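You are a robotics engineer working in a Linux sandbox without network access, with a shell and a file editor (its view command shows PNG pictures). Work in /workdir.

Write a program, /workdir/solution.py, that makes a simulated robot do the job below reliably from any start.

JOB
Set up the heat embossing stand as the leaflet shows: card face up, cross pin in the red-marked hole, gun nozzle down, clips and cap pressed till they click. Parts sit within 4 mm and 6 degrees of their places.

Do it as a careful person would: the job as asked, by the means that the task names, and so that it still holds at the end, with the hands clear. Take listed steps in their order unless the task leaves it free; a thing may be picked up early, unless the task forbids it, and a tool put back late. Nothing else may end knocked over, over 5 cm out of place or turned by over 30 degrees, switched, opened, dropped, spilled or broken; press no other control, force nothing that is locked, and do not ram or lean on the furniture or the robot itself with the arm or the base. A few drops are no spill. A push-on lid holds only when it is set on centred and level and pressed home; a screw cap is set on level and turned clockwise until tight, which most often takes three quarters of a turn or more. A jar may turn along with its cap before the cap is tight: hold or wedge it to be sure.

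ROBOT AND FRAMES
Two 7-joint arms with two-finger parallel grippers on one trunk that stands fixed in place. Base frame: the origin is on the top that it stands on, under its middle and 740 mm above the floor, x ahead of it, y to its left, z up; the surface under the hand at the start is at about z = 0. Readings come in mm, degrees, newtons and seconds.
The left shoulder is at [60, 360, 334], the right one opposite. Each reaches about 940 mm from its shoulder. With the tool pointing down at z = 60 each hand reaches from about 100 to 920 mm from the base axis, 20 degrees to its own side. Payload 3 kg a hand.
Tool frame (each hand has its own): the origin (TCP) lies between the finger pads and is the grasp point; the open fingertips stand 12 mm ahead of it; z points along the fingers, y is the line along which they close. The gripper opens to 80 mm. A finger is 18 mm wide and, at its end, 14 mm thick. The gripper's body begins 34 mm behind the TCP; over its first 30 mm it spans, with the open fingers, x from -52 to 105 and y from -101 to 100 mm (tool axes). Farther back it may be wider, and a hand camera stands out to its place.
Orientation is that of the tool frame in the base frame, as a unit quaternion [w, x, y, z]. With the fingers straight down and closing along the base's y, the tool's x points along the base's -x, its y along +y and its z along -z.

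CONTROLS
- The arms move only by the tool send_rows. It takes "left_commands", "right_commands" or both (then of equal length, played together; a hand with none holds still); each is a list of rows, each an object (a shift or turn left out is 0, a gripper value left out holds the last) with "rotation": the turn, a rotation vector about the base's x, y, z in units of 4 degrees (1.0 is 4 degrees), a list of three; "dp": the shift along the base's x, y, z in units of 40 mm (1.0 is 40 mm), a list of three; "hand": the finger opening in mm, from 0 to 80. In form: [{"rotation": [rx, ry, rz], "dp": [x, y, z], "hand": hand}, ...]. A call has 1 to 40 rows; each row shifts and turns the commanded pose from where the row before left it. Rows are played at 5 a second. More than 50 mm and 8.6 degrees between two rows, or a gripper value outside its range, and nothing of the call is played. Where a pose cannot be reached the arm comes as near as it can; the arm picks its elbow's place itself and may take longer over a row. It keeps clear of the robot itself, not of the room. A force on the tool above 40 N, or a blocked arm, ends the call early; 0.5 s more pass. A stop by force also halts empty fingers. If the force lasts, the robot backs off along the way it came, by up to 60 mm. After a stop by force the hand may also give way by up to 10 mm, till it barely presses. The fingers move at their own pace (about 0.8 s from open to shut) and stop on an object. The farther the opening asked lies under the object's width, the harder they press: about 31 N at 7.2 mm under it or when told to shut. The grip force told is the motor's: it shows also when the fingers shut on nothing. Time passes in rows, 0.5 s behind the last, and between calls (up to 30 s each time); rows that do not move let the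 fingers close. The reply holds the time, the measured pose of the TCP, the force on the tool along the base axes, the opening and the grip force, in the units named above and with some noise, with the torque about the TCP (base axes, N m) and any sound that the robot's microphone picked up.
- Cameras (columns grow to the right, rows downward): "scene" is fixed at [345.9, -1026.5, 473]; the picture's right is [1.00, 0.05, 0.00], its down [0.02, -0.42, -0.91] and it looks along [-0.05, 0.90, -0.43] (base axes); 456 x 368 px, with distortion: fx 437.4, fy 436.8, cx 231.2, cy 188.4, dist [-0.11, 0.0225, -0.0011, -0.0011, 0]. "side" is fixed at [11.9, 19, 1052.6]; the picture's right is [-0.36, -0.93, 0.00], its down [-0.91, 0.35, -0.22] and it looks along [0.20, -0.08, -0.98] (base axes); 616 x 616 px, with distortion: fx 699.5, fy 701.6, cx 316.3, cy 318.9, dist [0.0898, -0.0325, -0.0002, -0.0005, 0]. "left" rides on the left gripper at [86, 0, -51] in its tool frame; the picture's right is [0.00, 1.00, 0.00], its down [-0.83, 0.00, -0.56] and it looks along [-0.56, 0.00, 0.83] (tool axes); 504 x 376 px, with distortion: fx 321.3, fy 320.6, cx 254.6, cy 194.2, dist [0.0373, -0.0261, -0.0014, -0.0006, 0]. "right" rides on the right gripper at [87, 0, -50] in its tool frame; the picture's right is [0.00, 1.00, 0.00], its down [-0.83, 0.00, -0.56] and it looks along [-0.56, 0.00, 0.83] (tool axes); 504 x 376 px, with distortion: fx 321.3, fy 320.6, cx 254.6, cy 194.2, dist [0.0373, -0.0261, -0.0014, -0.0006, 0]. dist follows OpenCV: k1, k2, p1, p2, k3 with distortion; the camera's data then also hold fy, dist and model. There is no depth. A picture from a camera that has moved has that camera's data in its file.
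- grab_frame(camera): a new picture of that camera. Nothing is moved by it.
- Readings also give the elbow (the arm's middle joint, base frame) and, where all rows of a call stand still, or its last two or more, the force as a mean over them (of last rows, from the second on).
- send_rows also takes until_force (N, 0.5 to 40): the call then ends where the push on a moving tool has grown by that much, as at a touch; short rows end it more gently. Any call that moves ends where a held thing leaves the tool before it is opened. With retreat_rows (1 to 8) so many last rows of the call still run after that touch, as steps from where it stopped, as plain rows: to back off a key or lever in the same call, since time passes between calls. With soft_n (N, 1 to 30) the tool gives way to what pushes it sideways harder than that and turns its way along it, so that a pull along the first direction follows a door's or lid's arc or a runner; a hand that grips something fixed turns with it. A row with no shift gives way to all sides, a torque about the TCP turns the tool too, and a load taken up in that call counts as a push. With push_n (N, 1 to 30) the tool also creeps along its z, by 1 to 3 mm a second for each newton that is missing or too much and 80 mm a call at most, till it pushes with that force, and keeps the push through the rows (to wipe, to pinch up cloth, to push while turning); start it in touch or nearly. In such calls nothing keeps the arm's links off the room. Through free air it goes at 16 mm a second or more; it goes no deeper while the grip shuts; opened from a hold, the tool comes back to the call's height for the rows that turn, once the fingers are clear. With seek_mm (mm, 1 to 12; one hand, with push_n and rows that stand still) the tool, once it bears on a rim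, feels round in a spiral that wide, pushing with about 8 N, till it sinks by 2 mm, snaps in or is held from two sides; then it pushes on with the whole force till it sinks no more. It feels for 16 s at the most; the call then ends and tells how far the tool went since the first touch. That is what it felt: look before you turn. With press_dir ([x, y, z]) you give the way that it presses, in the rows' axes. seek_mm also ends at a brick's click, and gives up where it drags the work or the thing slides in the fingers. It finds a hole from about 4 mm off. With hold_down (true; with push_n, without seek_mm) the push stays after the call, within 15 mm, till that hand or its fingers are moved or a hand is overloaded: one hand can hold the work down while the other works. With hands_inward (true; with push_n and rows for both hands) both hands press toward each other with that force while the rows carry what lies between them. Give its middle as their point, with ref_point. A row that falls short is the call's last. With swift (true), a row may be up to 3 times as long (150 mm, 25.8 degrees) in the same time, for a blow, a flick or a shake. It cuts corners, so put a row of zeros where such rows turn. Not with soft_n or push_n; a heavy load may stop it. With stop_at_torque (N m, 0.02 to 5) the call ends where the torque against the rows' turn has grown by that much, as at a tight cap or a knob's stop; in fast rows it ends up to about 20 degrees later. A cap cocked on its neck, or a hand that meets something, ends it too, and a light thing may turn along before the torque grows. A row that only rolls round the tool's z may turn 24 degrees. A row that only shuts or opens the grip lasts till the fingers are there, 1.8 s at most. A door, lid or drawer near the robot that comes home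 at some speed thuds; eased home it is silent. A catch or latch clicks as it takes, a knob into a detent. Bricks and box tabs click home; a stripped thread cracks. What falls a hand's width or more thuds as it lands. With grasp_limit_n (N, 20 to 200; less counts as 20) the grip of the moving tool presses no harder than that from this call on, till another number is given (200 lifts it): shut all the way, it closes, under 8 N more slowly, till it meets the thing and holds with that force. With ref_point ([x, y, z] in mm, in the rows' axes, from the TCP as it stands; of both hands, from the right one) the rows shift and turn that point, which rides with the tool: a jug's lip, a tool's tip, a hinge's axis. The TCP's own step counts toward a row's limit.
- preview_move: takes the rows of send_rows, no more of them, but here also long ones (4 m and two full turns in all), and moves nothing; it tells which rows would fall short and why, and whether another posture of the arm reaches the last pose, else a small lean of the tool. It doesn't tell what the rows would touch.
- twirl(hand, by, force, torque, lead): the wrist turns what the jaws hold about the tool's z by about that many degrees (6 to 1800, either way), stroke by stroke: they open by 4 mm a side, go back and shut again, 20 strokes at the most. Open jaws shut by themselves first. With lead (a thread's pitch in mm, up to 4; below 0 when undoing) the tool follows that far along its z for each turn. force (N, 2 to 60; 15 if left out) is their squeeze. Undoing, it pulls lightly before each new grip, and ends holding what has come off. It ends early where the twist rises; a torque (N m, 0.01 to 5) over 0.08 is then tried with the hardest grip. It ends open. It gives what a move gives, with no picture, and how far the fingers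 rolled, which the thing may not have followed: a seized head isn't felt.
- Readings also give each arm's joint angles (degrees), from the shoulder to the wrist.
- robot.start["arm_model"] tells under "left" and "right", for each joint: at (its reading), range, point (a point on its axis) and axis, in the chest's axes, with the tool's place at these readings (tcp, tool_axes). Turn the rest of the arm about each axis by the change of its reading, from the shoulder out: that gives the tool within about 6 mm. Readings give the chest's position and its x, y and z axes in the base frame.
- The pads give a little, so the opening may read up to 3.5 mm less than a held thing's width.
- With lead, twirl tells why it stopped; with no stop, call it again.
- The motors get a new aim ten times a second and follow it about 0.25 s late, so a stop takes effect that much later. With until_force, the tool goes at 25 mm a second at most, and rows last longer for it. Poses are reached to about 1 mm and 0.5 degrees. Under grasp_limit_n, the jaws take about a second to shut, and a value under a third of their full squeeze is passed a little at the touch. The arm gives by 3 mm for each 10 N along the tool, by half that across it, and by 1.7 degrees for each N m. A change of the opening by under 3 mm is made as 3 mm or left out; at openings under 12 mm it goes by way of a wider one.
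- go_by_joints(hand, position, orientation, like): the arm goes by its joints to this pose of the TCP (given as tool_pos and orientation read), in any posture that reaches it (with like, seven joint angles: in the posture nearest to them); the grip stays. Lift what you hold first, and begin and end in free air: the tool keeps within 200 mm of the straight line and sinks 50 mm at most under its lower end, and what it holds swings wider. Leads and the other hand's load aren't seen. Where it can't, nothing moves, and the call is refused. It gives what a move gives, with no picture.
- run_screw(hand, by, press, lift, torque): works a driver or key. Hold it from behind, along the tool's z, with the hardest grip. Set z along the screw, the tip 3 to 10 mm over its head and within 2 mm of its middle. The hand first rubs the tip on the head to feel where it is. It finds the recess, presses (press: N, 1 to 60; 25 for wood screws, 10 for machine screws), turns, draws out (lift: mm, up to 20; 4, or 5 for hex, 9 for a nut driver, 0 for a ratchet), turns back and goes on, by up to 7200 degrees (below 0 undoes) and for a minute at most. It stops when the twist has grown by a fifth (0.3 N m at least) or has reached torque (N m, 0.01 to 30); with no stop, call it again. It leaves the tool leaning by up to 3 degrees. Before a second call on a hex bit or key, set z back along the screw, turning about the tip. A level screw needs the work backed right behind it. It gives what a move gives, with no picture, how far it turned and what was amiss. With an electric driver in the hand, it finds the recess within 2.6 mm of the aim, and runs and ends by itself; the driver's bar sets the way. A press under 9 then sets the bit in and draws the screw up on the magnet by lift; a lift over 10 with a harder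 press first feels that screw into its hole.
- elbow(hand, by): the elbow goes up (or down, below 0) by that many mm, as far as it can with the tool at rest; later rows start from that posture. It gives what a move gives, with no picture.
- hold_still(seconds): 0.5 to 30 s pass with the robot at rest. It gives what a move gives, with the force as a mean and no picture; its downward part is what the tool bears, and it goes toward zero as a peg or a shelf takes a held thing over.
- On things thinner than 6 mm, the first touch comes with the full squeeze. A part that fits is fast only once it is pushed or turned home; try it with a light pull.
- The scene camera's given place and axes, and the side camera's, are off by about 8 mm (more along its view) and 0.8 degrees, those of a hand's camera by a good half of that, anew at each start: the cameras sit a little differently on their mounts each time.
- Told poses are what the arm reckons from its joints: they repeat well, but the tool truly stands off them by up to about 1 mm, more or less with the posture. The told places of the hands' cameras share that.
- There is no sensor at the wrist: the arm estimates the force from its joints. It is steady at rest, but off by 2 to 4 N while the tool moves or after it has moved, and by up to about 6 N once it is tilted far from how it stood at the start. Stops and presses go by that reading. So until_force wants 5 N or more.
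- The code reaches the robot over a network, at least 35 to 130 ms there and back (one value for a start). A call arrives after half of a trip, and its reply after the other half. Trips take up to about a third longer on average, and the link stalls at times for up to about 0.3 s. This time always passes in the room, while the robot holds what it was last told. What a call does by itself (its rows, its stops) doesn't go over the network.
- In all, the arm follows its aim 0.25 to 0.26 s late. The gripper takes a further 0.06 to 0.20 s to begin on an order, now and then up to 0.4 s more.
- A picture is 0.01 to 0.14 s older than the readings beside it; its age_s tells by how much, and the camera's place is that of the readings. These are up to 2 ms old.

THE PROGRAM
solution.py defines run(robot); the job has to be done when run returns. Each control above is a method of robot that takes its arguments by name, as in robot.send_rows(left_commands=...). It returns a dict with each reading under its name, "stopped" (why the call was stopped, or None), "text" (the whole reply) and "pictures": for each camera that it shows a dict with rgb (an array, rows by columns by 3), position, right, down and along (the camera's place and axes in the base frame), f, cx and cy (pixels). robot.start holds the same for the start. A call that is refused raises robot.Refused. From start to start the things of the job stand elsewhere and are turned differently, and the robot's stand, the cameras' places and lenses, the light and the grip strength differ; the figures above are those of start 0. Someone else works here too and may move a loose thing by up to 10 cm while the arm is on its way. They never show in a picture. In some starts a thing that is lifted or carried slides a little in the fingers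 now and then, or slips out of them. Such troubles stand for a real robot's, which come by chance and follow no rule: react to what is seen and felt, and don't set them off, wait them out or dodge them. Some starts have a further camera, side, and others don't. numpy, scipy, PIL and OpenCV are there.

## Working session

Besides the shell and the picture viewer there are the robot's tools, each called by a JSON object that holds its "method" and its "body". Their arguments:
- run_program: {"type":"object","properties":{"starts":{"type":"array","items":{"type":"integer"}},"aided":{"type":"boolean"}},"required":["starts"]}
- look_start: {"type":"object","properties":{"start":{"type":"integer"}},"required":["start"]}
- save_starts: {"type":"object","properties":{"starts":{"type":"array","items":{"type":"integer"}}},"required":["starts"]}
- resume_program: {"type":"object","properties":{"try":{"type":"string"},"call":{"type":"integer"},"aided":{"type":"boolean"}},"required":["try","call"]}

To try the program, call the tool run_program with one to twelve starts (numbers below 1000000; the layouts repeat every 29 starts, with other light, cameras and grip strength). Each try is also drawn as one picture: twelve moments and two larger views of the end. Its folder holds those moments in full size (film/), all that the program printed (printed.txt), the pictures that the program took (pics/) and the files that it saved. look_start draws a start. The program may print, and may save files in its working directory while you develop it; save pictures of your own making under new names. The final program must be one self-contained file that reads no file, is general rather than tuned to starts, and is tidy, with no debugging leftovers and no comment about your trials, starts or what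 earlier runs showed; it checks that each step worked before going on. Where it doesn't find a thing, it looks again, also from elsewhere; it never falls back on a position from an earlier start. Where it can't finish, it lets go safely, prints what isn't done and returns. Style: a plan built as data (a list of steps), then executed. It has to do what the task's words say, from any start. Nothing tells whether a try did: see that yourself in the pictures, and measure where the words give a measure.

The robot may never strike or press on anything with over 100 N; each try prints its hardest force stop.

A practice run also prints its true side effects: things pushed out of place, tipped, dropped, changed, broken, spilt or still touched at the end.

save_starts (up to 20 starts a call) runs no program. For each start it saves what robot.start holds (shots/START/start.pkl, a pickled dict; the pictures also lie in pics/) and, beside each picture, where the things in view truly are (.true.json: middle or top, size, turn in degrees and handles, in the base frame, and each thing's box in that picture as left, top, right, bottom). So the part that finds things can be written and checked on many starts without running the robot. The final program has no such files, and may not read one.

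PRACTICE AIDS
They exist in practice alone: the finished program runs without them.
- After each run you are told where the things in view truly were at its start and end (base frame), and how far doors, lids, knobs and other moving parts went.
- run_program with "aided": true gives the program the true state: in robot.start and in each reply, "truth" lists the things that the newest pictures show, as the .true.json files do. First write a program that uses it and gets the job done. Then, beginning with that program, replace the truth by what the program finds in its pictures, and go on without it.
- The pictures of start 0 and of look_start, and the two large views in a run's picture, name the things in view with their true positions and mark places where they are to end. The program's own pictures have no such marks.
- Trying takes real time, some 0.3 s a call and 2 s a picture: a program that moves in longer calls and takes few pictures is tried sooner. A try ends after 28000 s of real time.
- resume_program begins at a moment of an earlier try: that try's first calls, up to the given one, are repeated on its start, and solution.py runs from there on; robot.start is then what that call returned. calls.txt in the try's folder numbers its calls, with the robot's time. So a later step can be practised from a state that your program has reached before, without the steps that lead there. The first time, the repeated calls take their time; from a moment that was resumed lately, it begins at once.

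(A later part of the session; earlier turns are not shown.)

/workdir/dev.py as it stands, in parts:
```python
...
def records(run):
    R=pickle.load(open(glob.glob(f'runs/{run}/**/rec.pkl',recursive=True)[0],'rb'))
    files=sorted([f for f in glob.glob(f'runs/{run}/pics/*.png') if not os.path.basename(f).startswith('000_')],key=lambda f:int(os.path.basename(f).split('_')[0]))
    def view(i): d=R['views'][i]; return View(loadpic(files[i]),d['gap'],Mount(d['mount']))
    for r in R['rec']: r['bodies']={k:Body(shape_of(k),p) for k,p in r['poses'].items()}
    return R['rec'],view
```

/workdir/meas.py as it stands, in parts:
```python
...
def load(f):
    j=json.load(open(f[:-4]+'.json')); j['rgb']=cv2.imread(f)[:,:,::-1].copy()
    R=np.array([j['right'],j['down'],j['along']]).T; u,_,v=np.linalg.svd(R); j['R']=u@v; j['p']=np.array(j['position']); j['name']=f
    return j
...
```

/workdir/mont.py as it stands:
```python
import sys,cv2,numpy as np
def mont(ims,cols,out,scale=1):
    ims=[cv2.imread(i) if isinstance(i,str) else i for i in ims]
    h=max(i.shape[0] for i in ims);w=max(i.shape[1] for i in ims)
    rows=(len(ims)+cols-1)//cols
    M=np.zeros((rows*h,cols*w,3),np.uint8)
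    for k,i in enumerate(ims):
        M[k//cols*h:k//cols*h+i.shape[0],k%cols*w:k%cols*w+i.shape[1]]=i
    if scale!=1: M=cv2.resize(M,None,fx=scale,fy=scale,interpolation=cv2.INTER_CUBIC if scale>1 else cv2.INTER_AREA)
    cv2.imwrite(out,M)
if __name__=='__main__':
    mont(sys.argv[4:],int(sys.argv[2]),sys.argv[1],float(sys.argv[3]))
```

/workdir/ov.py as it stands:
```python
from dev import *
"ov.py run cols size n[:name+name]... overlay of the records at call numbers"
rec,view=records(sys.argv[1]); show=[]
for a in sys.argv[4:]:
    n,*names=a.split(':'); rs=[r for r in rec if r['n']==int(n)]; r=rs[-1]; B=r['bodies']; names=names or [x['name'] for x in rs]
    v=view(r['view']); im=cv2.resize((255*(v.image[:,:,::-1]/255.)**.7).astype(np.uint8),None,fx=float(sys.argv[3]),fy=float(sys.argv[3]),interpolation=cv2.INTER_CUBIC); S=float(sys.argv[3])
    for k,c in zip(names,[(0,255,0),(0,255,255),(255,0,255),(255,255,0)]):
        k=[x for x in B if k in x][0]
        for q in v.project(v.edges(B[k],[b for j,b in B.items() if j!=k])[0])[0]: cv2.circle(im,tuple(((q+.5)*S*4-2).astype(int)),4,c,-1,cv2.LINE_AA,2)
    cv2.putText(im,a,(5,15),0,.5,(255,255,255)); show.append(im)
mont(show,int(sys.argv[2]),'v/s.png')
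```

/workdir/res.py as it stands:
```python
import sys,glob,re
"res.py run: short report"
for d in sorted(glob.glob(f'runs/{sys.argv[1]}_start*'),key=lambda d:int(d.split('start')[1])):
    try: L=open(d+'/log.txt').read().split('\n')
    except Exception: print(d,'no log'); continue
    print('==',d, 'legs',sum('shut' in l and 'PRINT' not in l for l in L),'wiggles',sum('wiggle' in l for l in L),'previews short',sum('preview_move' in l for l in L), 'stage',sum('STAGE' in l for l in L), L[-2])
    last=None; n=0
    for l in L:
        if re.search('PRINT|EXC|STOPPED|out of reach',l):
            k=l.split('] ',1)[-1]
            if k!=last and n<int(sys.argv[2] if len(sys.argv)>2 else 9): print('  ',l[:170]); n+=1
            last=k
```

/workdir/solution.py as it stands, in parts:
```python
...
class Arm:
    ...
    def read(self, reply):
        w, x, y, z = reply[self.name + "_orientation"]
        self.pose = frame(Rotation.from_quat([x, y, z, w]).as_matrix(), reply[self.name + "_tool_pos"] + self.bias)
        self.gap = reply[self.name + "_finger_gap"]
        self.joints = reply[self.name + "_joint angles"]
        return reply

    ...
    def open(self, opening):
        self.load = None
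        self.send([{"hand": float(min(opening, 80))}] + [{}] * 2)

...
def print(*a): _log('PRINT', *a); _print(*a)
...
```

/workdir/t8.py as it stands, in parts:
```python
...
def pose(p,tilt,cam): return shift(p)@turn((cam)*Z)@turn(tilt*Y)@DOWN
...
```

{"method": "run_program", "body": {"starts": [0,1,2,3,4,5,6,7,8,9,10,11], "aided": true}}

```text
start 0: the program ran to its end; ended at 174 s after 109 calls; force stops 0; side effects: none; picture: runs/022_start0/film.png
truly, at the start (base frame, mm): gold powder pot middle [228.0, -95.0, 28.0], turned -109.0 degrees; copper powder pot middle [193.0, -287.0, 28.0], turned -112.0 degrees; silver powder pot middle [134.0, -129.0, 17.0], turned -92.0 degrees; white tile middle [473.0, 73.0, 13.0], turned 103.0 degrees; powdered card middle [330.0, 105.0, 20.0], turned -90.0 degrees; square column middle [440.0, -15.0, 88.0], turned -90.0 degrees; cross pin middle [356.0, -388.0, 18.0], turned 152.0 degrees; holder arm middle [322.0, -5.0, 25.0], turned -90.0 degrees; cordless heat gun middle [446.0, -460.0, 32.0], turned -180.0 degrees; red clip middle [203.0, 128.0, 18.0], turned 111.0 degrees; red clip middle [183.0, 196.0, 16.0], turned 162.0 degrees; column cap middle [203.0, -10.0, 17.0], turned 178.0 degrees; heat stand leaflet middle [623.0, -226.0, 133.0], turned -89.0 degrees; stand base middle [380.0, -200.0, 31.0], turned -90.0 degrees; purple project board middle [335.0, -200.0, 16.0], turned -90.0 degrees
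truly, at the end (base frame, mm): gold powder pot middle [228.0, -95.0, 28.0], turned -109.0 degrees; copper powder pot middle [193.0, -287.0, 28.0], turned -112.0 degrees; silver powder pot middle [134.0, -129.0, 17.0], turned -92.0 degrees; white tile middle [353.0, -165.0, 27.0], turned 90.0 degrees; powdered card middle [343.0, -40.0, 31.0], turned -87.0 degrees; square column middle [440.0, -15.0, 88.0], turned -90.0 degrees; cross pin middle [356.0, -388.0, 18.0], turned 153.0 degrees; holder arm middle [322.0, -5.0, 25.0], turned -90.0 degrees; cordless heat gun middle [446.0, -460.0, 32.0], turned -180.0 degrees; red clip middle [203.0, 128.0, 18.0], turned 111.0 degrees; red clip middle [183.0, 196.0, 16.0], turned 162.0 degrees; column cap middle [203.0, -10.0, 17.0], turned 178.0 degrees
Trying again, as the card has left the fingers.
Trying again, as no grip on the card leaves the hand enough room.
Trying again, as no grip on the card leaves the hand enough room.
Trying again, as no grip on the card leaves the hand enough room.
Trying again, as no grip on the card leaves the hand enough room.
Trying again, as no grip on the card leaves the hand enough room.
Trying again, as no grip on the card leaves the hand enough room.
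Trying again, as no grip on the card leaves the hand enough room.
Stopping, as the card could not be brought to its place.
Not done: lay the card face up on the tile; press the first clip on its stud; press the second clip on its stud; stand the gold pot in its ring; stand the copper pot in its ring; stand the silver pot in its ring; stand the column in its socket; push the pin through the red-marked hole; lower the holder down the column onto the pin; press the cap on the column; hang the gun nozzle down in the holder's ring

start 1: the simulator could not run this start; take another

start 2: the program ran to its end; ended at 1327 s after 783 calls; force stops 1, the hardest at 40 N; side effects: none; picture: runs/022_start2/film.png
truly, at the start (base frame, mm): gold powder pot middle [302.0, -46.0, 28.0], turned -70.0 degrees; copper powder pot middle [181.0, -44.0, 19.0], turned -38.0 degrees; silver powder pot middle [235.0, -126.0, 28.0], turned 143.0 degrees; white tile middle [513.0, 240.0, 13.0], turned 54.0 degrees; powdered card middle [380.0, 205.0, 20.0], turned -90.0 degrees; square column middle [490.0, 85.0, 88.0], turned -90.0 degrees; cross pin middle [405.0, -288.0, 18.0], turned 152.0 degrees; holder arm middle [372.0, 95.0, 25.0], turned -90.0 degrees; cordless heat gun middle [496.0, -360.0, 32.0], turned -180.0 degrees; red clip middle [208.0, 236.0, 14.0], turned 13.0 degrees; red clip middle [293.0, 189.0, 18.0], turned -14.0 degrees; column cap middle [211.0, 15.0, 13.0], turned 1.0 degrees; heat stand leaflet middle [685.0, -142.0, 133.0], turned -90.0 degrees; stand base middle [430.0, -100.0, 31.0], turned -90.0 degrees; purple project board middle [385.0, -100.0, 16.0], turned -90.0 degrees; napkin middle [431.0, 461.0, 27.0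], its own corners [[329.0, 567.0, 45.0], [367.0, 430.0, 0.0], [522.0, 365.0, 8.0], [581.0, 446.0, 15.0]], 23% lying open
truly, at the end (base frame, mm): gold powder pot middle [381.0, -186.0, 42.0], turned -71.0 degrees; copper powder pot middle [430.0, -186.0, 42.0], turned -88.0 degrees; silver powder pot middle [480.0, -186.0, 42.0], turned 133.0 degrees; white tile middle [402.0, -65.0, 27.0], turned 90.0 degrees; powdered card middle [402.0, -65.0, 32.0], turned -90.0 degrees; square column middle [478.0, -65.0, 102.0], turned -88.0 degrees; cross pin middle [516.0, -173.0, 18.0], turned -1.0 degrees; holder arm middle [435.0, -67.0, 68.0], turned -88.0 degrees; cordless heat gun middle [403.0, -69.0, 129.0], turned -12.0 degrees; red clip middle [402.0, -12.0, 44.0], turned -30.0 degrees; red clip middle [402.0, -118.0, 44.0], turned -44.0 degrees; column cap middle [478.0, -65.0, 181.0], turned -119.0 degrees
Trying again, as the gun is not where it was.
Trying again, as the gun was not found.
Trying again, as the gun was not found.
Trying again, as the gun was not found.
Trying again, as the gun was not found.
Trying again, as the gun was not found.
Trying again, as the gun was not found.
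Trying again, as the gun was not found.
Stopping, as the gun could not be brought to its place.
Not done: hang the gun nozzle down in the holder's ring

start 3: the simulator could not run this start; take another

start 4: the program ran to its end; ended at 871 s after 418 calls; force stops 0; side effects: none; picture: runs/022_start4/film.png
truly, at the start (base frame, mm): gold powder pot middle [175.0, -68.0, 17.0], turned -108.0 degrees; copper powder pot middle [202.0, 36.0, 19.0], turned -154.0 degrees; silver powder pot middle [272.0, -97.0, 28.0], turned 105.0 degrees; white tile middle [472.0, 333.0, 13.0], turned -97.0 degrees; powdered card middle [380.0, 255.0, 20.0], turned -90.0 degrees; square column middle [490.0, 135.0, 88.0], turned -90.0 degrees; cross pin middle [405.0, -238.0, 18.0], turned 152.0 degrees; holder arm middle [372.0, 145.0, 25.0], turned -90.0 degrees; cordless heat gun middle [496.0, -310.0, 32.0], turned -180.0 degrees; red clip middle [239.0, 286.0, 18.0], turned 10.0 degrees; red clip middle [292.0, 385.0, 9.0], turned -134.0 degrees; column cap middle [238.0, 153.0, 17.0], turned -109.0 degrees; heat stand leaflet middle [674.0, -55.0, 133.0], turned -90.0 degrees; stand base middle [430.0, -50.0, 31.0], turned -90.0 degrees; purple project board middle [385.0, -50.0, 16.0], turned -90.0 degrees; napkin middle [431.0, 511.0, 27.0], its own corners [[329.0, 617.0, 45.0], [367.0, 480.0, 0.0], [522.0, 415.0, 8.0], [581.0, 496.0, 15.0]], 23% lying open
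truly, at the end (base frame, mm): gold powder pot middle [381.0, -135.0, 42.0], turned 80.0 degrees; copper powder pot middle [430.0, -135.0, 42.0], turned 146.0 degrees; silver powder pot middle [480.0, -136.0, 42.0], turned 84.0 degrees; white tile middle [403.0, -15.0, 27.0], turned -90.0 degrees; powdered card middle [402.0, -15.0, 33.0], turned -90.0 degrees; square column middle [476.0, -15.0, 102.0], turned -90.0 degrees; cross pin middle [476.0, -19.0, 110.0], turned -180.0 degrees; holder arm middle [432.0, -14.0, 126.0], turned -90.0 degrees; cordless heat gun middle [397.0, -14.0, 175.0], turned -52.0 degrees; red clip middle [402.0, -68.0, 44.0], turned -20.0 degrees; red clip middle [402.0, 38.0, 44.0], turned -115.0 degrees; column cap middle [473.0, -14.0, 181.0], turned -149.0 degrees
Trying again, as the left arm fell short.
The stand is set up.

start 5: the program ran to its end; ended at 208 s after 125 calls; force stops 0; side effects: none; picture: runs/022_start5/film.png
truly, at the start (base frame, mm): gold powder pot middle [132.0, -139.0, 17.0], turned 108.0 degrees; copper powder pot middle [145.0, 4.0, 19.0], turned -100.0 degrees; silver powder pot middle [211.0, 30.0, 28.0], turned 63.0 degrees; white tile middle [494.0, 300.0, 13.0], turned 67.0 degrees; powdered card middle [330.0, 255.0, 20.0], turned -90.0 degrees; square column middle [440.0, 135.0, 88.0], turned -90.0 degrees; cross pin middle [356.0, -238.0, 18.0], turned 152.0 degrees; holder arm middle [321.0, 145.0, 25.0], turned -90.0 degrees; cordless heat gun middle [446.0, -310.0, 32.0], turned -180.0 degrees; red clip middle [164.0, 255.0, 16.0], turned -25.0 degrees; red clip middle [239.0, 346.0, 16.0], turned -139.0 degrees; column cap middle [89.0, 135.0, 8.0],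 turned 145.0 degrees; heat stand leaflet middle [621.0, -129.0, 133.0], turned -92.0 degrees; stand base middle [380.0, -50.0, 31.0], turned -90.0 degrees; napkin middle [380.0, 511.0, 27.0], its own corners [[279.0, 617.0, 45.0], [317.0, 480.0, 0.0], [472.0, 416.0, 8.0], [531.0, 497.0, 15.0]], 23% lying open; purple project board middle [335.0, -50.0, 16.0], turned -90.0 degrees
truly, at the end (base frame, mm): gold powder pot middle [132.0, -139.0, 17.0], turned 108.0 degrees; copper powder pot middle [145.0, 4.0, 19.0], turned -100.0 degrees; silver powder pot middle [211.0, 30.0, 28.0], turned 63.0 degrees; white tile middle [352.0, -15.0, 27.0], turned 90.0 degrees; powdered card middle [352.0, -15.0, 33.0], turned -90.0 degrees; square column middle [440.0, 135.0, 88.0], turned -90.0 degrees; cross pin middle [356.0, -238.0, 18.0], turned 154.0 degrees; holder arm middle [321.0, 145.0, 25.0], turned -90.0 degrees; cordless heat gun middle [446.0, -310.0, 32.0], turned -180.0 degrees; red clip middle [164.0, 255.0, 16.0], turned -25.0 degrees; red clip middle [183.0, 361.0, 9.0], turned -12.0 degrees; column cap middle [89.0, 135.0, 8.0], turned 145.0 degrees
Trying again, as the first clip is not where it was.
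Trying again, as no grip on the first clip leaves the hand enough room.
Trying again, as no grip on the first clip leaves the hand enough room.
Trying again, as no grip on the first clip leaves the hand enough room.
Trying again, as no grip on the first clip leaves the hand enough room.
Trying again, as no grip on the first clip leaves the hand enough room.
Trying again, as no grip on the first clip leaves the hand enough room.
Trying again, as no grip on the first clip leaves the hand enough room.
Stopping, as the first clip could not be brought to its place.
Not done: press the first clip on its stud; press the second clip on its stud; stand the gold pot in its ring; stand the copper pot in its ring; stand the silver pot in its ring; stand the column in its socket; push the pin through the red-marked hole; lower the holder down the column onto the pin; press the cap on the column; hang the gun nozzle down in the holder's ring

start 6: the simulator could not run this start; take another

start 7: the simulator could not run this start; take another

start 8: the program did not end by itself; ended at 169 s after 120 calls; force stops 0; side effects: stand clip1 is still touched; picture: runs/022_start8/film.png
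truly, at the start (base frame, mm): gold powder pot middle [174.0, -155.0, 17.0], turned -102.0 degrees; copper powder pot middle [179.0, -57.0, 17.0], turned 78.0 degrees; silver powder pot middle [274.0, -38.0, 28.0], turned 26.0 degrees; white tile middle [542.0, 230.0, 13.0], turned -55.0 degrees; powdered card middle [380.0, 205.0, 20.0], turned -90.0 degrees; square column middle [490.0, 85.0, 88.0], turned -90.0 degrees; cross pin middle [405.0, -288.0, 18.0], turned 152.0 degrees; holder arm middle [372.0, 95.0, 25.0], turned -90.0 degrees; cordless heat gun middle [496.0, -360.0, 32.0], turned -180.0 degrees; red clip middle [231.0, 207.0, 18.0], turned -170.0 degrees; red clip middle [268.0, 287.0, 18.0], turned 120.0 degrees; column cap middle [168.0, 75.0, 8.0], turned 125.0 degrees; heat stand leaflet middle [668.0, -86.0, 133.0], turned -89.0 degrees; stand base middle [430.0, -100.0, 31.0], turned -90.0 degrees; napkin middle [431.0, 461.0, 27.0], its own corners [[329.0, 567.0, 45.0], [367.0, 430.0, 0.0], [522.0, 365.0, 8.0], [581.0, 446.0, 15.0]], 23% lying open; purple project board middle [385.0, -100.0, 16.0], turned -90.0 degrees
truly, at the end (base frame, mm): gold powder pot middle [174.0, -155.0, 17.0], turned -102.0 degrees; copper powder pot middle [179.0, -57.0, 17.0], turned 78.0 degrees; silver powder pot middle [274.0, -38.0, 28.0], turned 26.0 degrees; white tile middle [402.0, -66.0, 27.0], turned -90.0 degrees; powdered card middle [402.0, -66.0, 33.0], turned -90.0 degrees; square column middle [490.0, 85.0, 88.0], turned -90.0 degrees; cross pin middle [405.0, -288.0, 18.0], turned 154.0 degrees; holder arm middle [372.0, 95.0, 25.0], turned -90.0 degrees; cordless heat gun middle [496.0, -360.0, 32.0], turned -180.0 degrees; red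 clip middle [231.0, 207.0, 18.0], turned -170.0 degrees; red clip middle [402.0, -119.0, 55.0], turned 80.0 degrees; column cap middle [168.0, 75.0, 8.0], turned 125.0 degrees; stand base middle [430.0, -100.0, 31.0], turned -90.0 degrees; purple project board middle [385.0, -100.0, 16.0], turned -90.0 degrees; heat stand leaflet middle [668.0, -86.0, 133.0], turned -89.0 degrees

start 9: the simulator could not run this start; take another

start 10: the program ran to its end; ended at 1216 s after 756 calls; force stops 0; side effects: stand gun is still touched; pressed on wallx+ with the arm or base; picture: runs/022_start10/film.png
truly, at the start (base frame, mm): gold powder pot middle [242.0, -170.0, 28.0], turned -24.0 degrees; copper powder pot middle [177.0, -101.0, 17.0], turned 104.0 degrees; silver powder pot middle [297.0, -147.0, 28.0], turned 94.0 degrees; white tile middle [474.0, 159.0, 13.0], turned 95.0 degrees; powdered card middle [380.0, 205.0, 20.0], turned -90.0 degrees; square column middle [490.0, 85.0, 88.0], turned -90.0 degrees; cross pin middle [405.0, -288.0, 18.0], turned 152.0 degrees; holder arm middle [372.0, 95.0, 25.0], turned -90.0 degrees; cordless heat gun middle [496.0, -360.0, 32.0], turned -180.0 degrees; red clip middle [242.0, 254.0, 18.0], turned -178.0 degrees; red clip middle [309.0, 244.0, 18.0], turned -90.0 degrees; column cap middle [319.0, -24.0, 17.0], turned -126.0 degrees; stand base middle [430.0, -100.0, 31.0], turned -90.0 degrees; heat stand leaflet middle [672.0, -71.0, 133.0], turned -92.0 degrees; purple project board middle [385.0, -100.0, 16.0], turned -90.0 degrees; napkin middle [431.0, 461.0, 27.0], its own corners [[329.0, 567.0, 45.0], [367.0, 430.0, 0.0], [522.0, 365.0, 8.0], [581.0, 446.0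, 15.0]], 23% lying open
truly, at the end (base frame, mm): gold powder pot middle [381.0, -187.0, 42.0], turned -14.0 degrees; copper powder pot middle [431.0, -186.0, 42.0], turned 143.0 degrees; silver powder pot middle [481.0, -187.0, 42.0], turned 74.0 degrees; white tile middle [404.0, -66.0, 27.0], turned 90.0 degrees; powdered card middle [403.0, -65.0, 33.0], turned -90.0 degrees; square column middle [477.0, -66.0, 102.0], turned -90.0 degrees; cross pin middle [478.0, -76.0, 110.0], turned -179.0 degrees; holder arm middle [433.0, -65.0, 126.0], turned -90.0 degrees; cordless heat gun middle [153.0, 239.0, 93.0], turned 178.0 degrees; red clip middle [403.0, -118.0, 44.0], turned 141.0 degrees; red clip middle [404.0, -12.0, 44.0], turned -112.0 degrees; column cap middle [475.0, -66.0, 181.0], turned -67.0 degrees; napkin middle [431.0, 461.0, 27.0], its own corners [[329.0, 567.0, 45.0], [367.0, 430.0, 0.0], [522.0, 365.0, 8.0], [581.0, 446.0, 15.0]], 23% lying open
Trying again, as the gun is not where it was.
Trying again, as the gun was not found.
Trying again, as the gun was not found.
Trying again, as the gun was not found.
Trying again, as the gun was not found.
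Trying again, as the gun was not found.
Trying again, as the left arm was stopped on its way.
Trying again, as the left arm was stopped on its way.
Stopping, as the gun could not be brought to its place.
Not done: hang the gun nozzle down in the holder's ring
Not parked, as the left arm was stopped on its way.

start 11: the simulator could not run this start; take another
```

```bash
cd /workdir && python3 res.py 022
```

```text
== runs/022_start0 legs 2 wiggles 0 previews short 0 stage 0 [109 174] cpu 75 elbow 536.9
   [93 134] STOPPED stopped in row 9 (left hand): the held thing left the tool; the commanded pose is now the measured one
   [95 142] PRINT Trying again, as the card has left the fingers.
   [107 163] PRINT Trying again, as no grip on the card leaves the hand enough room.
   [107 163] PRINT Stopping, as the card could not be brought to its place.
   [107 163] PRINT Not done: lay the card face up on the tile; press the first clip on its stud; press the second clip on its stud; stand the gold pot in its ring; stand the
== runs/022_start1 legs 13 wiggles 1 previews short 0 stage 2 [397 778] track base e[1. 1. -0.7] lean 0.1/0 yaw 0.0/-90 0.48 | holder e[-0.3 0.7 0.4] lean 2.2/4 yaw -0.5/-90 0.60 | column e[0.4 1.2 -0.5] lean 2.4/2 yaw -0.1/-90 0.43 |
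== runs/022_start2 legs 13 wiggles 5 previews short 0 stage 2 [783 1327] cpu 302 elbow 396.9
   [414 832] STOPPED stopped in row 3 (right hand): the force on the tool passed its limit at 40 N (the readings are from after the stop); the commanded pose is now the meas
   [417 835] PRINT Trying again, as the gun is not where it was.
   [469 900] PRINT Trying again, as the gun was not found.
   [781 1320] PRINT Stopping, as the gun could not be brought to its place.
   [781 1320] PRINT Not done: hang the gun nozzle down in the holder's ring
== runs/022_start3 legs 5 wiggles 6 previews short 0 stage 0 [195 348] shut 33.8 [44. 36. 26. 121. -32. 29. -26.] [486. 0. 26. -48.]
== runs/022_start4 legs 13 wiggles 3 previews short 1 stage 2 [418 871] cpu 234 elbow 308.0
   [189 354] send_rows left hand out of reach, approached as far as the arm can = row 4 (row 4: the arm would meet the robot's body; short by 9.0 mm and 0.0 degrees)
   [190 355] send_rows left hand out of reach, approached as far as the arm can = row 1 (row 1: the arm would meet the robot's body; short by 9.0 mm and 0.0 degrees)
   [192 358] PRINT Trying again, as the left arm fell short.
   [416 865] PRINT The stand is set up.
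== runs/022_start5 legs 2 wiggles 1 previews short 0 stage 0 [125 208] cpu 79 elbow 432.0
   [111 178] PRINT Trying again, as the first clip is not where it was.
   [123 195] PRINT Trying again, as no grip on the first clip leaves the hand enough room.
   [123 195] PRINT Stopping, as the first clip could not be brought to its place.
   [123 195] PRINT Not done: press the first clip on its stud; press the second clip on its stud; stand the gold pot in its ring; stand the copper pot in its ring; stand the
== runs/022_start6 legs 4 wiggles 3 previews short 0 stage 1 [168 242] leg gold pot left [170. -26. 17.] tilt 16 cam 0 -> [280. -290. 26.] tilt 16 cam 180 STAGE 1.7s
== runs/022_start7 legs 11 wiggles 2 previews short 0 stage 8 [389 692] short -1.0
== runs/022_start8 legs 3 wiggles 0 previews short 0 stage 0 [116 157] shut 16.8 [54. 51. 21. 93. -24. 40. -33.] [599. 0. 38. -48.]
== runs/022_start9 legs 8 wiggles 0 previews short 0 stage 0 [262 427] send_rows hardest press of base, trunk or arm so far = 32 N
   [244 405] STOPPED stopped in row 19 (left hand): the arm was blocked (forearm on something outside); the commanded pose is now the measured one
   [244 405] PRINT Trying again, as the left arm was stopped on its way.
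== runs/022_start10 legs 14 wiggles 4 previews short 0 stage 4 [756 1216] cpu 304 elbow 401.9
   [436 786] PRINT Trying again, as the gun is not where it was.
   [488 851] PRINT Trying again, as the gun was not found.
   [728 1176] STOPPED stopped in row 7 (left hand): the arm was blocked (forearm on something outside); the commanded pose is now the measured one
   [728 1176] PRINT Trying again, as the left arm was stopped on its way.
   [754 1214] STOPPED stopped in row 6 (left hand): the arm was blocked (forearm on something outside); the commanded pose is now the measured one
   [754 1214] PRINT Trying again, as the left arm was stopped on its way.
   [754 1214] PRINT Stopping, as the gun could not be brought to its place.
   [754 1214] PRINT Not done: hang the gun nozzle down in the holder's ring
   [756 1216] STOPPED stopped in row 3 (left hand): the arm was blocked; the commanded pose is now the measured one
== runs/022_start11 legs 5 wiggles 1 previews short 0 stage 0 [185 261] load gold pot e[0.1 1.2 0. ] lean 0.1/0 0.78
```

```bash
cd /workdir && free -m | head -2; cat /sys/fs/cgroup/memory.events 2>/dev/null; cat /sys/fs/cgroup/memory.peak 2>/dev/null; ps aux --sort=-rss | head -4 | cut -c1-150; echo; grep -A60 "leg pin" runs/022_start2/log.txt | grep -v "settle\|shut" | cut -c1-200 | head -64
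```

```text
               total        used        free      shared  buff/cache   available
Mem:            3984         333        3663          13         209        3650
USER       PID %CPU %MEM    VSZ   RSS TTY      STAT START   TIME COMMAND
root         1  0.5  0.3  65480 13524 ?        S<Ll 04:58   1:16 /process_api --firecracker-init --addr 0.0.0.0:2024 --max-ws-buffer-size 32768 --bloc
agent    17223  0.0  0.1   7112  4236 ?        R    09:13   0:00 ps aux --sort=-rss

[261 502] leg pin left [404. -308. 26.] tilt 5 cam 89 -> [494. 185. 26.] tilt 5 cam 90 STAGE 1.6s
[269 542] refine pin e[-0.1 0.2 -0. ] lean 90.0/91 0.48 13
[269 542] leg pin left [404. -308. 26.] tilt 5 cam 89 -> [494. 185. 26.] tilt 5 cam 90 STAGE 1.6s
[280 559] load pin e[-1.3 0.2 -0.5] lean 90.4/92 0.67
[282 563] feel touch [-0.2 0.6 2.2] F [-0.2, 0.3, 2.1] gap 16.4
[282 563] short 0.2
[286 568] refine pin e[-1.2 0.6 -0. ] lean 90.0/91 0.64 1
[286 568] leg pin left [495. 182. 25.] tilt 26 cam 89 -> [476. -94. 116.] tilt 30 cam 97 0.4s
[292 574] refine pin e[-0.8 0.9 -0. ] lean 90.0/91 0.80 2
[292 574] leg pin left [495. 182. 25.] tilt 26 cam 89 -> [476. -94. 116.] tilt 30 cam 97 0.4s
[302 588] load pin e[-0.1 0.7 -0.5] lean 89.8/91 0.67
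[302 588] track base e[-0.7 0.5 -1. ] lean 0.0/0 yaw -0.0/-90 0.68 | column e[-0.9 1. -0.7] lean 0.0/0 yaw -0.1/-90 0.70 |
[305 599] short 1.2
[309 603] track base e[-0.8 0.4 -0.9] lean 0.0/0 yaw 0.0/-90 0.61 | column e[-0.9 0.6 -0.6] lean 0.0/0 yaw -0.1/-90 0.76 |
[309 603] refine pin e[-0.7 0.8 -0.9] lean 95.9/93 0.75 1
[309 603] confirm pin e[-0.7 1. -0.6] lean 90.5/93 0.65
[309 603] leg holder right [383. 95. 26.] tilt 20 cam -0 -> [446. -64. 129.] tilt 20 cam -0 0.1s
[317 616] refine holder e[-1.8 0.4 -0. ] lean 0.0/0 yaw -0.1/-90 0.37 13
[317 616] leg holder right [383. 95. 26.] tilt 20 cam -0 -> [446. -64. 129.] tilt 20 cam -0 0.1s
[328 630] load holder e[-0.8 -0.3 -0.8] lean 0.7/0 yaw -0.5/-90 0.71
[328 630] track base e[-0.4 -0.1 -1.2] lean 0.0/0 yaw 0.4/-90 0.64 | column e[-0.3 -0.1 -0.9] lean 0.0/0 yaw 0.2/-90 0.82 |
[334 647] feel touch [0.5 0.1 1.9] F [-0.7, 0.3, -0.4] gap 13.3
[334 647] short -0.1
[338 651] track base e[0.2 0.1 -1.2] lean 0.0/0 yaw 0.2/-90 0.67 | column e[0.5 0.2 -0.9] lean 1.2/1 yaw 0.2/-90 0.53 |
[338 651] refine holder e[-0. 0.5 -1.3] lean 2.3/3 yaw 0.1/-90 0.69 1
[338 651] confirm holder e[0.5 0.3 0.4] lean 3.0/3 yaw 0.1/-90 0.68
[338 651] leg cap right [208. 15. 20.] tilt 11 cam 28 -> [475. -65. 187.] tilt 20 cam -89 0.4s
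[344 657] refine cap e[1.6 1.3 1. ] lean 24.9/27 0.77 1
[344 657] leg cap right [209. 16. 22.] tilt 13 cam 29 -> [475. -65. 189.] tilt 20 cam -89 0.4s
[354 673] load cap e[-0. -2.1 -0.9] lean 2.2/2 0.72
[354 673] track base e[0. -0.1 -1.1] lean 0.0/0 yaw 0.1/-90 0.53 | holder e[-0. 0.1 -0.6] lean 2.9/3 yaw -0.0/-90 0.84 | column e[0.4 -0.1 -0.9] lean 1.2/1 yaw 0.3/-90 0.69 |
[356 677] feel touch [0.2 0.4 10.4] F [0.3, 0.8, 1.0] gap 26.7
[357 682] wiggle [474.2 -64.7 197.3] [0.5, 0.8, 6.6]
[358 683] feel touch [0.5 0.2 10.4] F [-0.3, -0.3, 2.0] gap 26.7
[358 683] short 8.4
[361 686] load cap e[0. -2.4 -0.7] lean 1.2/1 0.76
[361 686] track base e[-0. -0.2 -1.1] lean 0.0/0 yaw 0.0/-90 0.45 | holder e[-0.2 -1. -0.7] lean 3.0/3 yaw -0.1/-90 0.83 | column e[0.5 -0.2 -0.8] lean 1.8/2 yaw 0.2/-90 0.71 |
[363 690] feel touch [-0.2 0.8 10. ] F [0.0, 1.0, 1.5] gap 26.7
[364 694] wiggle [474.8 -64.7 196.9] [-0.7, 0.0, 6.6]
[365 696] feel touch [-0.1 0.5 10. ] F [-1.2, 0.6, 1.5] gap 26.7
[365 696] short 8.0
[368 698] load cap e[-0.2 -2.3 -1. ] lean 1.9/2 0.76
[368 698] track base e[0.1 -0.3 -1.1] lean 0.0/0 yaw -0.0/-90 0.44 | holder e[-0.2 -1.2 -0.8] lean 3.2/3 yaw -0.1/-90 0.82 | column e[0.5 -0.5 -0.8] lean 1.8/2 yaw 0.3/-90 0.72 |
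[374 707] feel touch [-0.3 0.7 9.9] F [-0.3, 0.7, 2.6] gap 26.7
[375 712] wiggle [474.7 -64. 197. ] [-0.9, 1.0, 6.1]
[376 713] feel touch [-0. -0.2 10.1] F [0.0, 1.3, 2.0] gap 26.7
[376 713] short 8.1
[379 715] load cap e[0.3 -2.1 -1.1] lean 1.7/2 0.77
[379 715] track base e[-0.1 -0.4 -1.1] lean 0.0/0 yaw 0.0/-90 0.44 | holder e[-0.5 -0.1 -0.7] lean 3.1/3 yaw -0.2/-90 0.82 | column e[0.2 -0.5 -0.8] lean 1.8/2 yaw 0.3/-90 0.75 |
[381 720] feel touch [0.7 -0.1 3.2] F [-1.1, 0.0, 2.4] gap 26.7
[381 720] short 1.2
[386 732] send_rows heard = snap 0.8 25.6
[391 757] track base e[0.1 -0.6 -1.2] lean 0.0/0 yaw -0.1/-90 0.46 | holder e[-0.2 -1. -0.7] lean 3.2/3 yaw -0.4/-90 0.83 | column e[0.4 -0.7 -1. ] lean 1.8/2 yaw 0.2/-90 0.78 |
[391 757] refine cap e[-0. 1. -1.8] lean 2.7/2 0.86 1
[391 757] confirm cap e[-0. -1.2 -0.5] lean 1.7/2 0.79
[391 757] leg gun right [495. -370. 35.] tilt 14 cam -91 -> [396. -62. 185.] tilt 81 cam -99 0.7s
[397 803] refine gun e[-0.9 0.2 -0. ] lean 90.0/90 0.43 13
[397 803] leg gun right [496. -370. 35.] tilt 14 cam -91 -> [396. -62. 185.] tilt 81 cam -99 0.7s
[408 818] load gun e[0.3 0.1 -1.2] lean 3.4/3 0.50
[408 818] track base e[0.1 -0.6 -1.1] lean 0.0/0 yaw -0.1/-90 0.00 | holder e[-0.6 -1.6 0.5] lean 1.8/3 yaw -0.1/-90 0.00 | column e[0.1 -0.7 -0.8] lean 1.8/2 yaw -0.1/-90 0.00 |
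```

```bash
cd /workdir && grep -A14 "^\[408 818\] load" runs/022_start2/log.txt | cut -c1-220; sed -n '408,418p' runs/022_start2/calls.txt; echo; grep -A14 "leg gun" runs/022_start10/log.txt | cut -c1-220 | head -22; ls runs/022_start2/film; python3 ov.py 022_start2 3 1.2 379:cap:column 391:cap:pin:holder 408:gun:holder
```

```text
[408 818] load gun e[0.3 0.1 -1.2] lean 3.4/3 0.50
[408 818] track base e[0.1 -0.6 -1.1] lean 0.0/0 yaw -0.1/-90 0.00 | holder e[-0.6 -1.6 0.5] lean 1.8/3 yaw -0.1/-90 0.00 | column e[0.1 -0.7 -0.8] lean 1.8/2 yaw -0.1/-90 0.00 |
[412 824] settle [0.1 0.3 0.4] [-83. -36. 140. 110. -31. 104. -38.] [557. 41. 116. -19.]
[413 830] short -1.5
[414 832] STOPPED stopped in row 3 (right hand): the force on the tool passed its limit at 40 N (the readings are from after the stop); the commanded pose is now the measured one
[415 834] send_rows heard = thud 1.0 -2.8
[417 835] track base e[0.1 -0.3 -1.2] lean 0.0/0 yaw -0.0/-90 0.47 | holder e[-0.7 2. 59.5] lean 0.3/1 yaw -0.2/-88 0.16 | column e[0.3 -0.1 -0.9] lean 0.0/0 yaw 0.1/-88 0.56 |
[417 835] PRINT Trying again, as the gun is not where it was.
[433 860] find gun none
[469 900] find gun none
[469 900] PRINT Trying again, as the gun was not found.
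[485 928] find gun none
[521 969] find gun none
[521 969] PRINT Trying again, as the gun was not found.
[537 999] find gun none
408 818.6 s grab_frame
409 820.0 s send_rows
410 821.2 s send_rows
411 822.3 s send_rows
412 823.5 s send_rows
413 829.9 s send_rows
414 832.0 s send_rows
415 833.8 s send_rows
416 834.9 s send_rows
417 835.1 s grab_frame
418 836.1 s preview_move

[406 642] leg gun right [496. -371. 35.] tilt 11 cam -91 -> [399. -63. 186.] tilt 85 cam -100 2.3s
[414 751] refine gun e[-0.1 -0.8 -0. ] lean 90.0/90 0.60 13
[414 751] leg gun right [496. -371. 35.] tilt 11 cam -91 -> [399. -63. 186.] tilt 85 cam -100 0.6s
[421 761] shut 45.8 [-32. 25. 26. 140. -14. 29. -84.] [397. 6. 29. -96.]
[425 767] load gun e[-0.4 0. -0.5] lean 1.8/2 0.52
[425 767] track base e[0.7 -1.4 -1.1] lean 0.0/0 yaw 0.2/-90 0.00 | holder e[-0.3 -1.3 0.5] lean 0.6/2 yaw 0.2/-90 0.00 | column e[0.9 -1.2 -0.8] lean 0.6/1 yaw 0.2/-90 0.00 |
[431 775] settle [-0.4 -0.2 -0.2] [-68. -50. 122. 110. -23. 100. -51.] [565. 42. 119. -20.]
[432 782] feel touch [-0.2 0.2 2.2] F [3.6, 0.1, 1.2] gap 45.8
[432 782] short -1.8
[436 786] track base e[0.7 -1. -1.2] lean 0.0/0 yaw 0.1/-90 0.44 | holder e[0.2 0.3 -0.6] lean 2.7/4 yaw -0.7/-90 0.66 | column e[1.2 -1. -0.9] lean 1.2/2 yaw 0.1/-90 0.56 |
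[436 786] PRINT Trying again, as the gun is not where it was.
[438 791] send_rows heard = thud -0.2 0.3
[452 811] find gun none
[488 851] find gun none
[488 851] PRINT Trying again, as the gun was not found.
[504 879] find gun none
[540 920] find gun none
00_0s.png
01_36s.png
02_94s.png
03_137s.png
04_194s.png
05_321s.png
06_398s.png
07_587s.png
08_809s.png
09_998s.png
10_1165s.png
11_1327s.png
```

View /workdir/v/s.png

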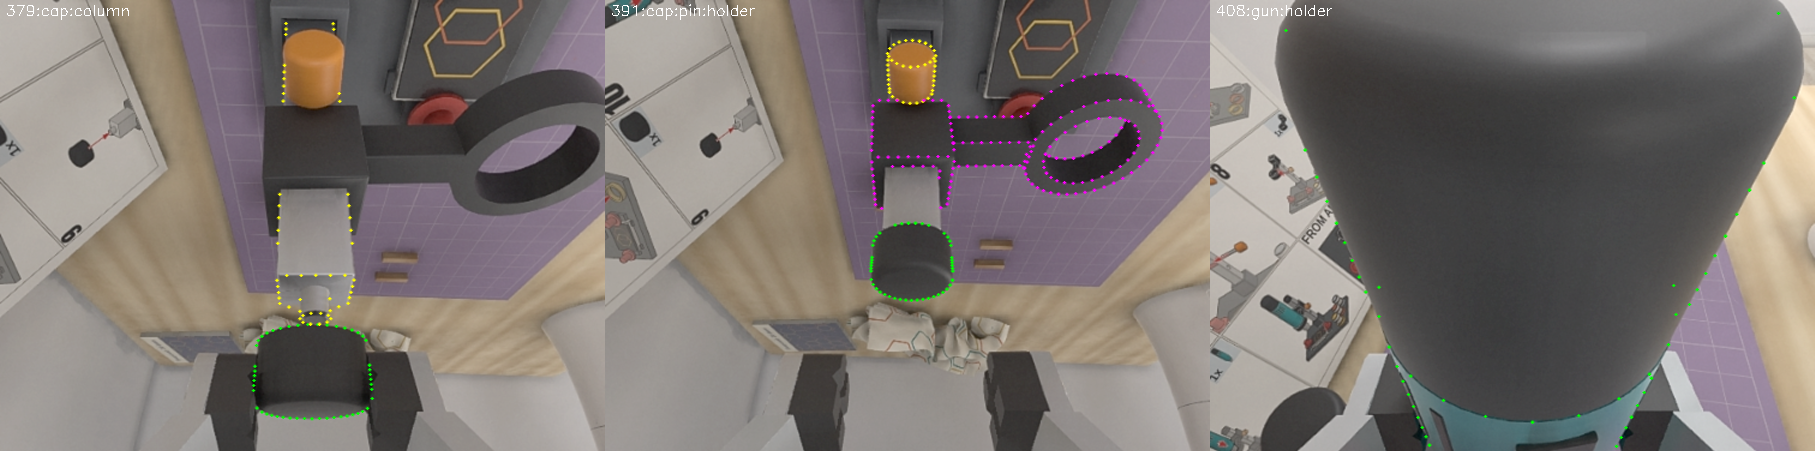

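View /workdir/runs/022_start10/film.png

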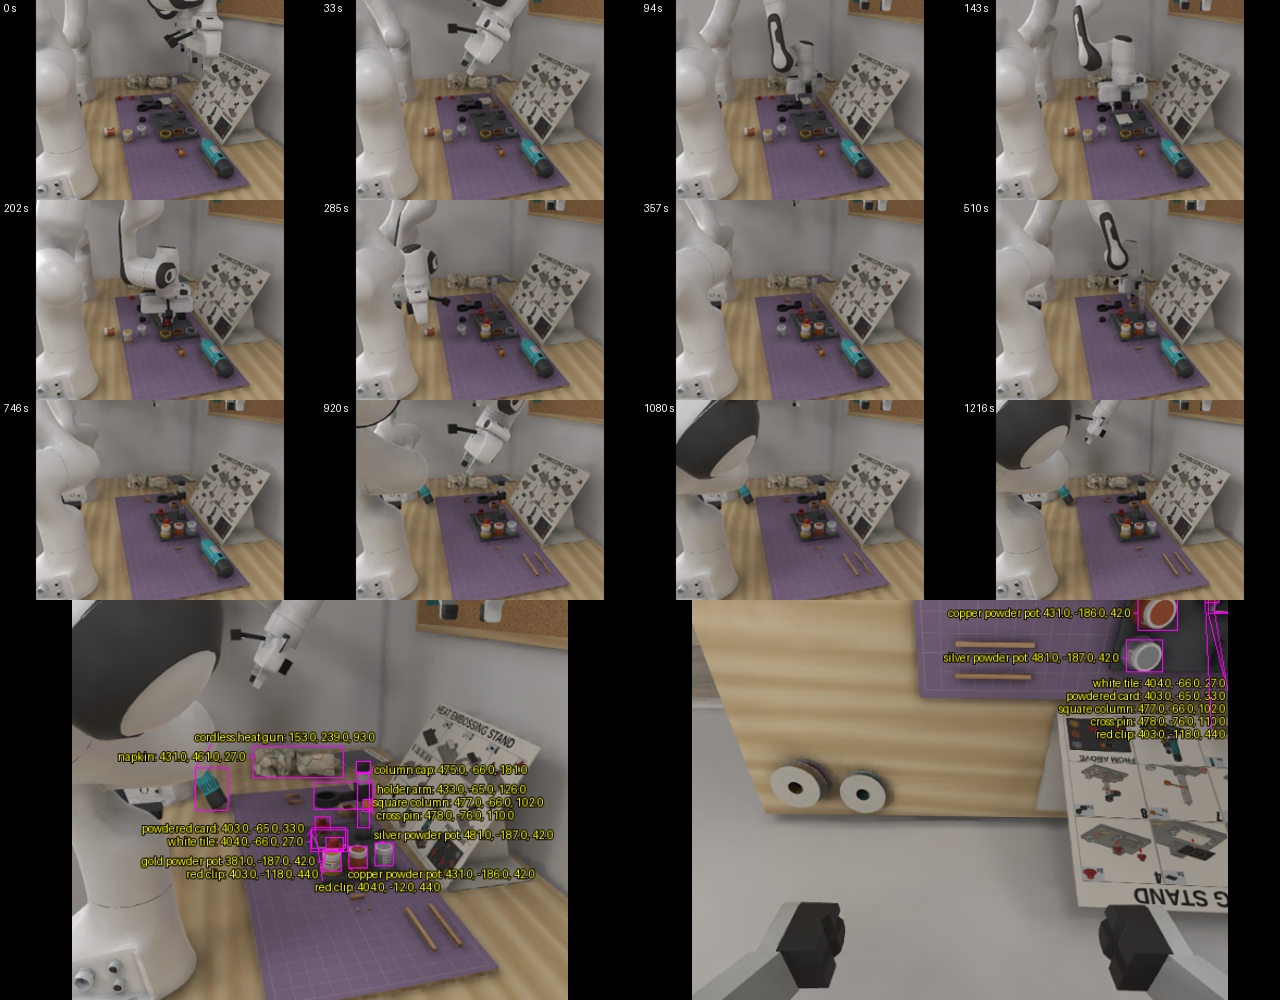

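```bash
cd /workdir && cp -r src src_022 && python3 - <<'E'
from dev import *
rec,view=records('022_start2'); r=[r for r in rec if r['n']==408][-1]
d=-r['bodies']['holder'].pose[:3,2]; print(d, r['bodies']['holder'].pose, r['bodies']['gun'].pose, r['tool'])
open('solution.py','w').write(f'''
import numpy as np
def show(tag, r):
    print(tag, r['t'], r.get('stopped'), r.get('heard'), *[r['right_'+k] for k in ('tool_pos','orientation','contact_force','wrist_torque','finger_gap','joint angles','elbow')])
def truth(robot):
    for cam in ('scene',):
        r = robot.grab_frame(camera=cam)
        print([(t['name'][-8:], t['centre'], t['tilt']) for t in r.get('truth', []) if any(k in t['name'] for k in ('pin','holder','gun','column'))])
def run(robot):
    d = np.array({d.tolist()})
    show('start', robot.start); truth(robot)
    show('feel', robot.send_rows(right_commands=[dict(dp=(d*54/28/40).tolist())]*28, until_force=7)); truth(robot)
    show('wait', robot.hold_still(seconds=0.5))
    show('open', robot.send_rows(right_commands=[dict(hand=55.0), dict(), dict()])); truth(robot)
    show('wait', robot.hold_still(seconds=0.5)); truth(robot)
''')
E
```

```text
[ 0.03 -0.   -1.  ] [[  1.     0.    -0.03 475.77]
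 [ -0.     1.     0.   -65.71]
 [  0.03  -0.     1.   111.86]
 [  0.     0.     0.     1.  ]] [[ -0.17  -0.98  -0.06 399.65]
 [  0.99  -0.17  -0.02 -63.22]
 [  0.01  -0.06   1.   128.94]
 [  0.     0.     0.     1.  ]] [[ -0.02  -0.98   0.18 392.87]
 [ -0.18  -0.17  -0.97 -60.9 ]
 [  0.98  -0.06  -0.17 234.07]
 [  0.     0.     0.     1.  ]]
```

{"method": "resume_program", "body": {"try": "022_start2", "call": 412, "aided": true}}

```text
start 2: the program ran to its end; ended at 834 s after 8 calls; force stops 0; side effects: stand gun is still touched; picture: runs/023_start2/film.png
truly, at the start (base frame, mm): gold powder pot middle [302.0, -46.0, 28.0], turned -70.0 degrees; copper powder pot middle [181.0, -44.0, 19.0], turned -38.0 degrees; silver powder pot middle [235.0, -126.0, 28.0], turned 143.0 degrees; white tile middle [513.0, 240.0, 13.0], turned 54.0 degrees; powdered card middle [380.0, 205.0, 20.0], turned -90.0 degrees; square column middle [490.0, 85.0, 88.0], turned -90.0 degrees; cross pin middle [405.0, -288.0, 18.0], turned 152.0 degrees; holder arm middle [372.0, 95.0, 25.0], turned -90.0 degrees; cordless heat gun middle [496.0, -360.0, 32.0], turned -180.0 degrees; red clip middle [208.0, 236.0, 14.0], turned 13.0 degrees; red clip middle [293.0, 189.0, 18.0], turned -14.0 degrees; column cap middle [211.0, 15.0, 13.0], turned 1.0 degrees; heat stand leaflet middle [685.0, -142.0, 133.0], turned -90.0 degrees; stand base middle [430.0, -100.0, 31.0], turned -90.0 degrees; purple project board middle [385.0, -100.0, 16.0], turned -90.0 degrees; napkin middle [431.0, 461.0, 27.0], its own corners [[329.0, 567.0, 45.0], [367.0, 430.0, 0.0], [522.0, 365.0, 8.0], [581.0, 446.0, 15.0]], 23% lying open
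truly, at the end (base frame, mm): gold powder pot middle [380.0, -185.0, 42.0], turned -69.0 degrees; copper powder pot middle [430.0, -186.0, 42.0], turned -90.0 degrees; silver powder pot middle [480.0, -186.0, 42.0], turned 132.0 degrees; white tile middle [403.0, -65.0, 27.0], turned 90.0 degrees; powdered card middle [402.0, -65.0, 32.0], turned -90.0 degrees; square column middle [479.0, -65.0, 102.0], turned -89.0 degrees; cross pin middle [579.0, -189.0, 9.0], turned 1.0 degrees; holder arm middle [436.0, -65.0, 68.0], turned -89.0 degrees; cordless heat gun middle [400.0, -60.0, 129.0], turned -95.0 degrees; red clip middle [403.0, -12.0, 44.0], turned -30.0 degrees; red clip middle [403.0, -118.0, 44.0], turned -44.0 degrees; column cap middle [479.0, -65.0, 181.0], turned -119.0 degrees; stand base middle [431.0, -100.0, 31.0], turned -90.0 degrees; purple project board middle [385.0, -100.0, 16.0], turned -90.0 degrees; heat stand leaflet middle [685.0, -142.0, 133.0], turned -90.0 degrees
start 823.5 None None [394.9, -61.3, 237.4] [0.412, 0.575, -0.495, 0.505] [0.0, -2.0, -6.7] [-0.32, -0.03, 0.14] 45.9 [-83.2, -35.6, 140.3, 110.0, -30.9, 104.1, -38.3] [83.8, -120.1, 554.0]
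[('e column', [476.0, -65.0, 102.0], 2), ('ross pin', [476.0, -70.0, 110.0], 90), ('lder arm', [432.0, -64.0, 126.0], 3), ('heat gun', [396.0, -66.0, 227.0], 2), ('lumn cap', [474.0, -65.0, 181.0], 2)]
feel 830.0 stopped in row 28 (right hand): the force on the tool changed by as much as was asked; the commanded pose now lies on the row's line, as far along as the tool got None [397.1, -61.1, 185.5] [0.411, 0.575, -0.495, 0.505] [-0.5, -0.3, -3.2] [-0.24, 0.07, 0.26] 45.9 [-82.2, -43.4, 138.8, 109.2, -25.9, 98.7, -38.2] [78.1, -92.9, 521.1]
[('e column', [476.0, -65.0, 102.0], 2), ('ross pin', [476.0, -71.0, 110.0], 90), ('lder arm', [432.0, -65.0, 126.0], 3), ('heat gun', [398.0, -65.0, 176.0], 2), ('lumn cap', [474.0, -66.0, 181.0], 2)]
wait 831.1 None None [397.1, -61.2, 185.5] [0.412, 0.575, -0.496, 0.504] [-0.4, -0.3, -3.1] [-0.22, 0.07, 0.24] 45.9 [-82.2, -43.4, 138.8, 109.2, -25.9, 98.7, -38.2] [78.1, -92.9, 521.1]
open 832.5 None None [396.9, -61.5, 185.9] [0.413, 0.578, -0.495, 0.501] [0.0, -1.4, -3.0] [-0.29, 0.09, 0.28] 54.9 [-82.2, -43.2, 138.8, 109.4, -25.9, 98.6, -38.6] [77.8, -93.0, 521.8]
[('e column', [479.0, -65.0, 102.0], 0), ('ross pin', [527.0, -181.0, 18.0], 87), ('lder arm', [436.0, -65.0, 68.0], 2), ('heat gun', [400.0, -60.0, 129.0], 6), ('lumn cap', [479.0, -65.0, 181.0], 0)]
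wait 833.6 None None [396.8, -61.4, 185.9] [0.413, 0.578, -0.495, 0.501] [-0.1, -1.4, -3.1] [-0.3, 0.09, 0.29] 54.9 [-82.2, -43.2, 138.8, 109.4, -25.9, 98.6, -38.6] [77.8, -93.9, 522.1]
[('e column', [479.0, -65.0, 102.0], 0), ('ross pin', [579.0, -189.0, 9.0], 91), ('lder arm', [436.0, -65.0, 68.0], 2), ('heat gun', [400.0, -60.0, 129.0], 6), ('lumn cap', [479.0, -65.0, 181.0], 0)]
```

```bash
cd /workdir && python3 - <<'E'
s=open('solution.py').read()
s=s[:s.index('def run')]+'''
def run(robot):
    d = np.array([0.031, 0, -0.9995])
    show('feel', robot.send_rows(right_commands=[dict(dp=(d*54/28/40).tolist())]*28, until_force=7)); truth(robot)
    for k in range(3):
        robot.hold_still(seconds=1.5); truth(robot)
    for g in (46.0, 49.0, 52.0, 55.0):
        show('open', robot.send_rows(right_commands=[dict(hand=g)])); truth(robot); truth(robot); robot.grab_frame(camera='right'); truth(robot)
'''
s=s.replace("t['centre'], t['tilt'])","t['centre'], t['tilt'], t['yaw'])").replace("'finger_gap','joint angles','elbow'","'finger_gap'")
open('solution.py','w').write(s)
E
cat runs/023_start2/pics/*.true.json 2>/dev/null | head -c 600; python3 -c "
import json,glob
j=json.load(open(glob.glob('/workdir/shots/2/pics/*scene.true.json')[0])); j=j if isinstance(j,list) else [v for v in j.values() if isinstance(v,list)][0]
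for t in j:
    if any(k in t['name'] for k in ('pin','holder','gun','column')): print(t)
"
```

```text
{'name': 'square column', 'centre': [490.0, 85.0, 88.0], 'size': [20.0, 20.0, 158.0], 'yaw': -90.0, 'tilt': 0, 'foot_top_z': [9.0, 167.0], 'box': [237, 152, 247, 205]}
{'name': 'cross pin', 'centre': [405.0, -288.0, 18.0], 'size': [18.0, 18.0, 56.0], 'yaw': 152.0, 'tilt': 91, 'foot_top_z': [8.0, 28.0], 'box': [250, 281, 265, 302]}
{'name': 'holder arm', 'centre': [372.0, 95.0, 25.0], 'size': [54.0, 118.0, 32.0], 'yaw': -90.0, 'tilt': 0, 'foot_top_z': [9.0, 41.0], 'box': [173, 199, 220, 220]}
{'name': 'cordless heat gun', 'centre': [496.0, -360.0, 32.0], 'size': [46.0, 46.0, 190.0], 'yaw': -180.0, 'tilt': 90, 'foot_top_z': [9.0, 56.0], 'box': [292, 265, 358, 343]}
{'name': 'column cap', 'centre': [211.0, 15.0, 13.0], 'size': [28.0, 28.0, 16.0], 'yaw': 1.0, 'tilt': 27, 'foot_top_z': [0.0, 27.0], 'box': [129, 227, 142, 240]}
```

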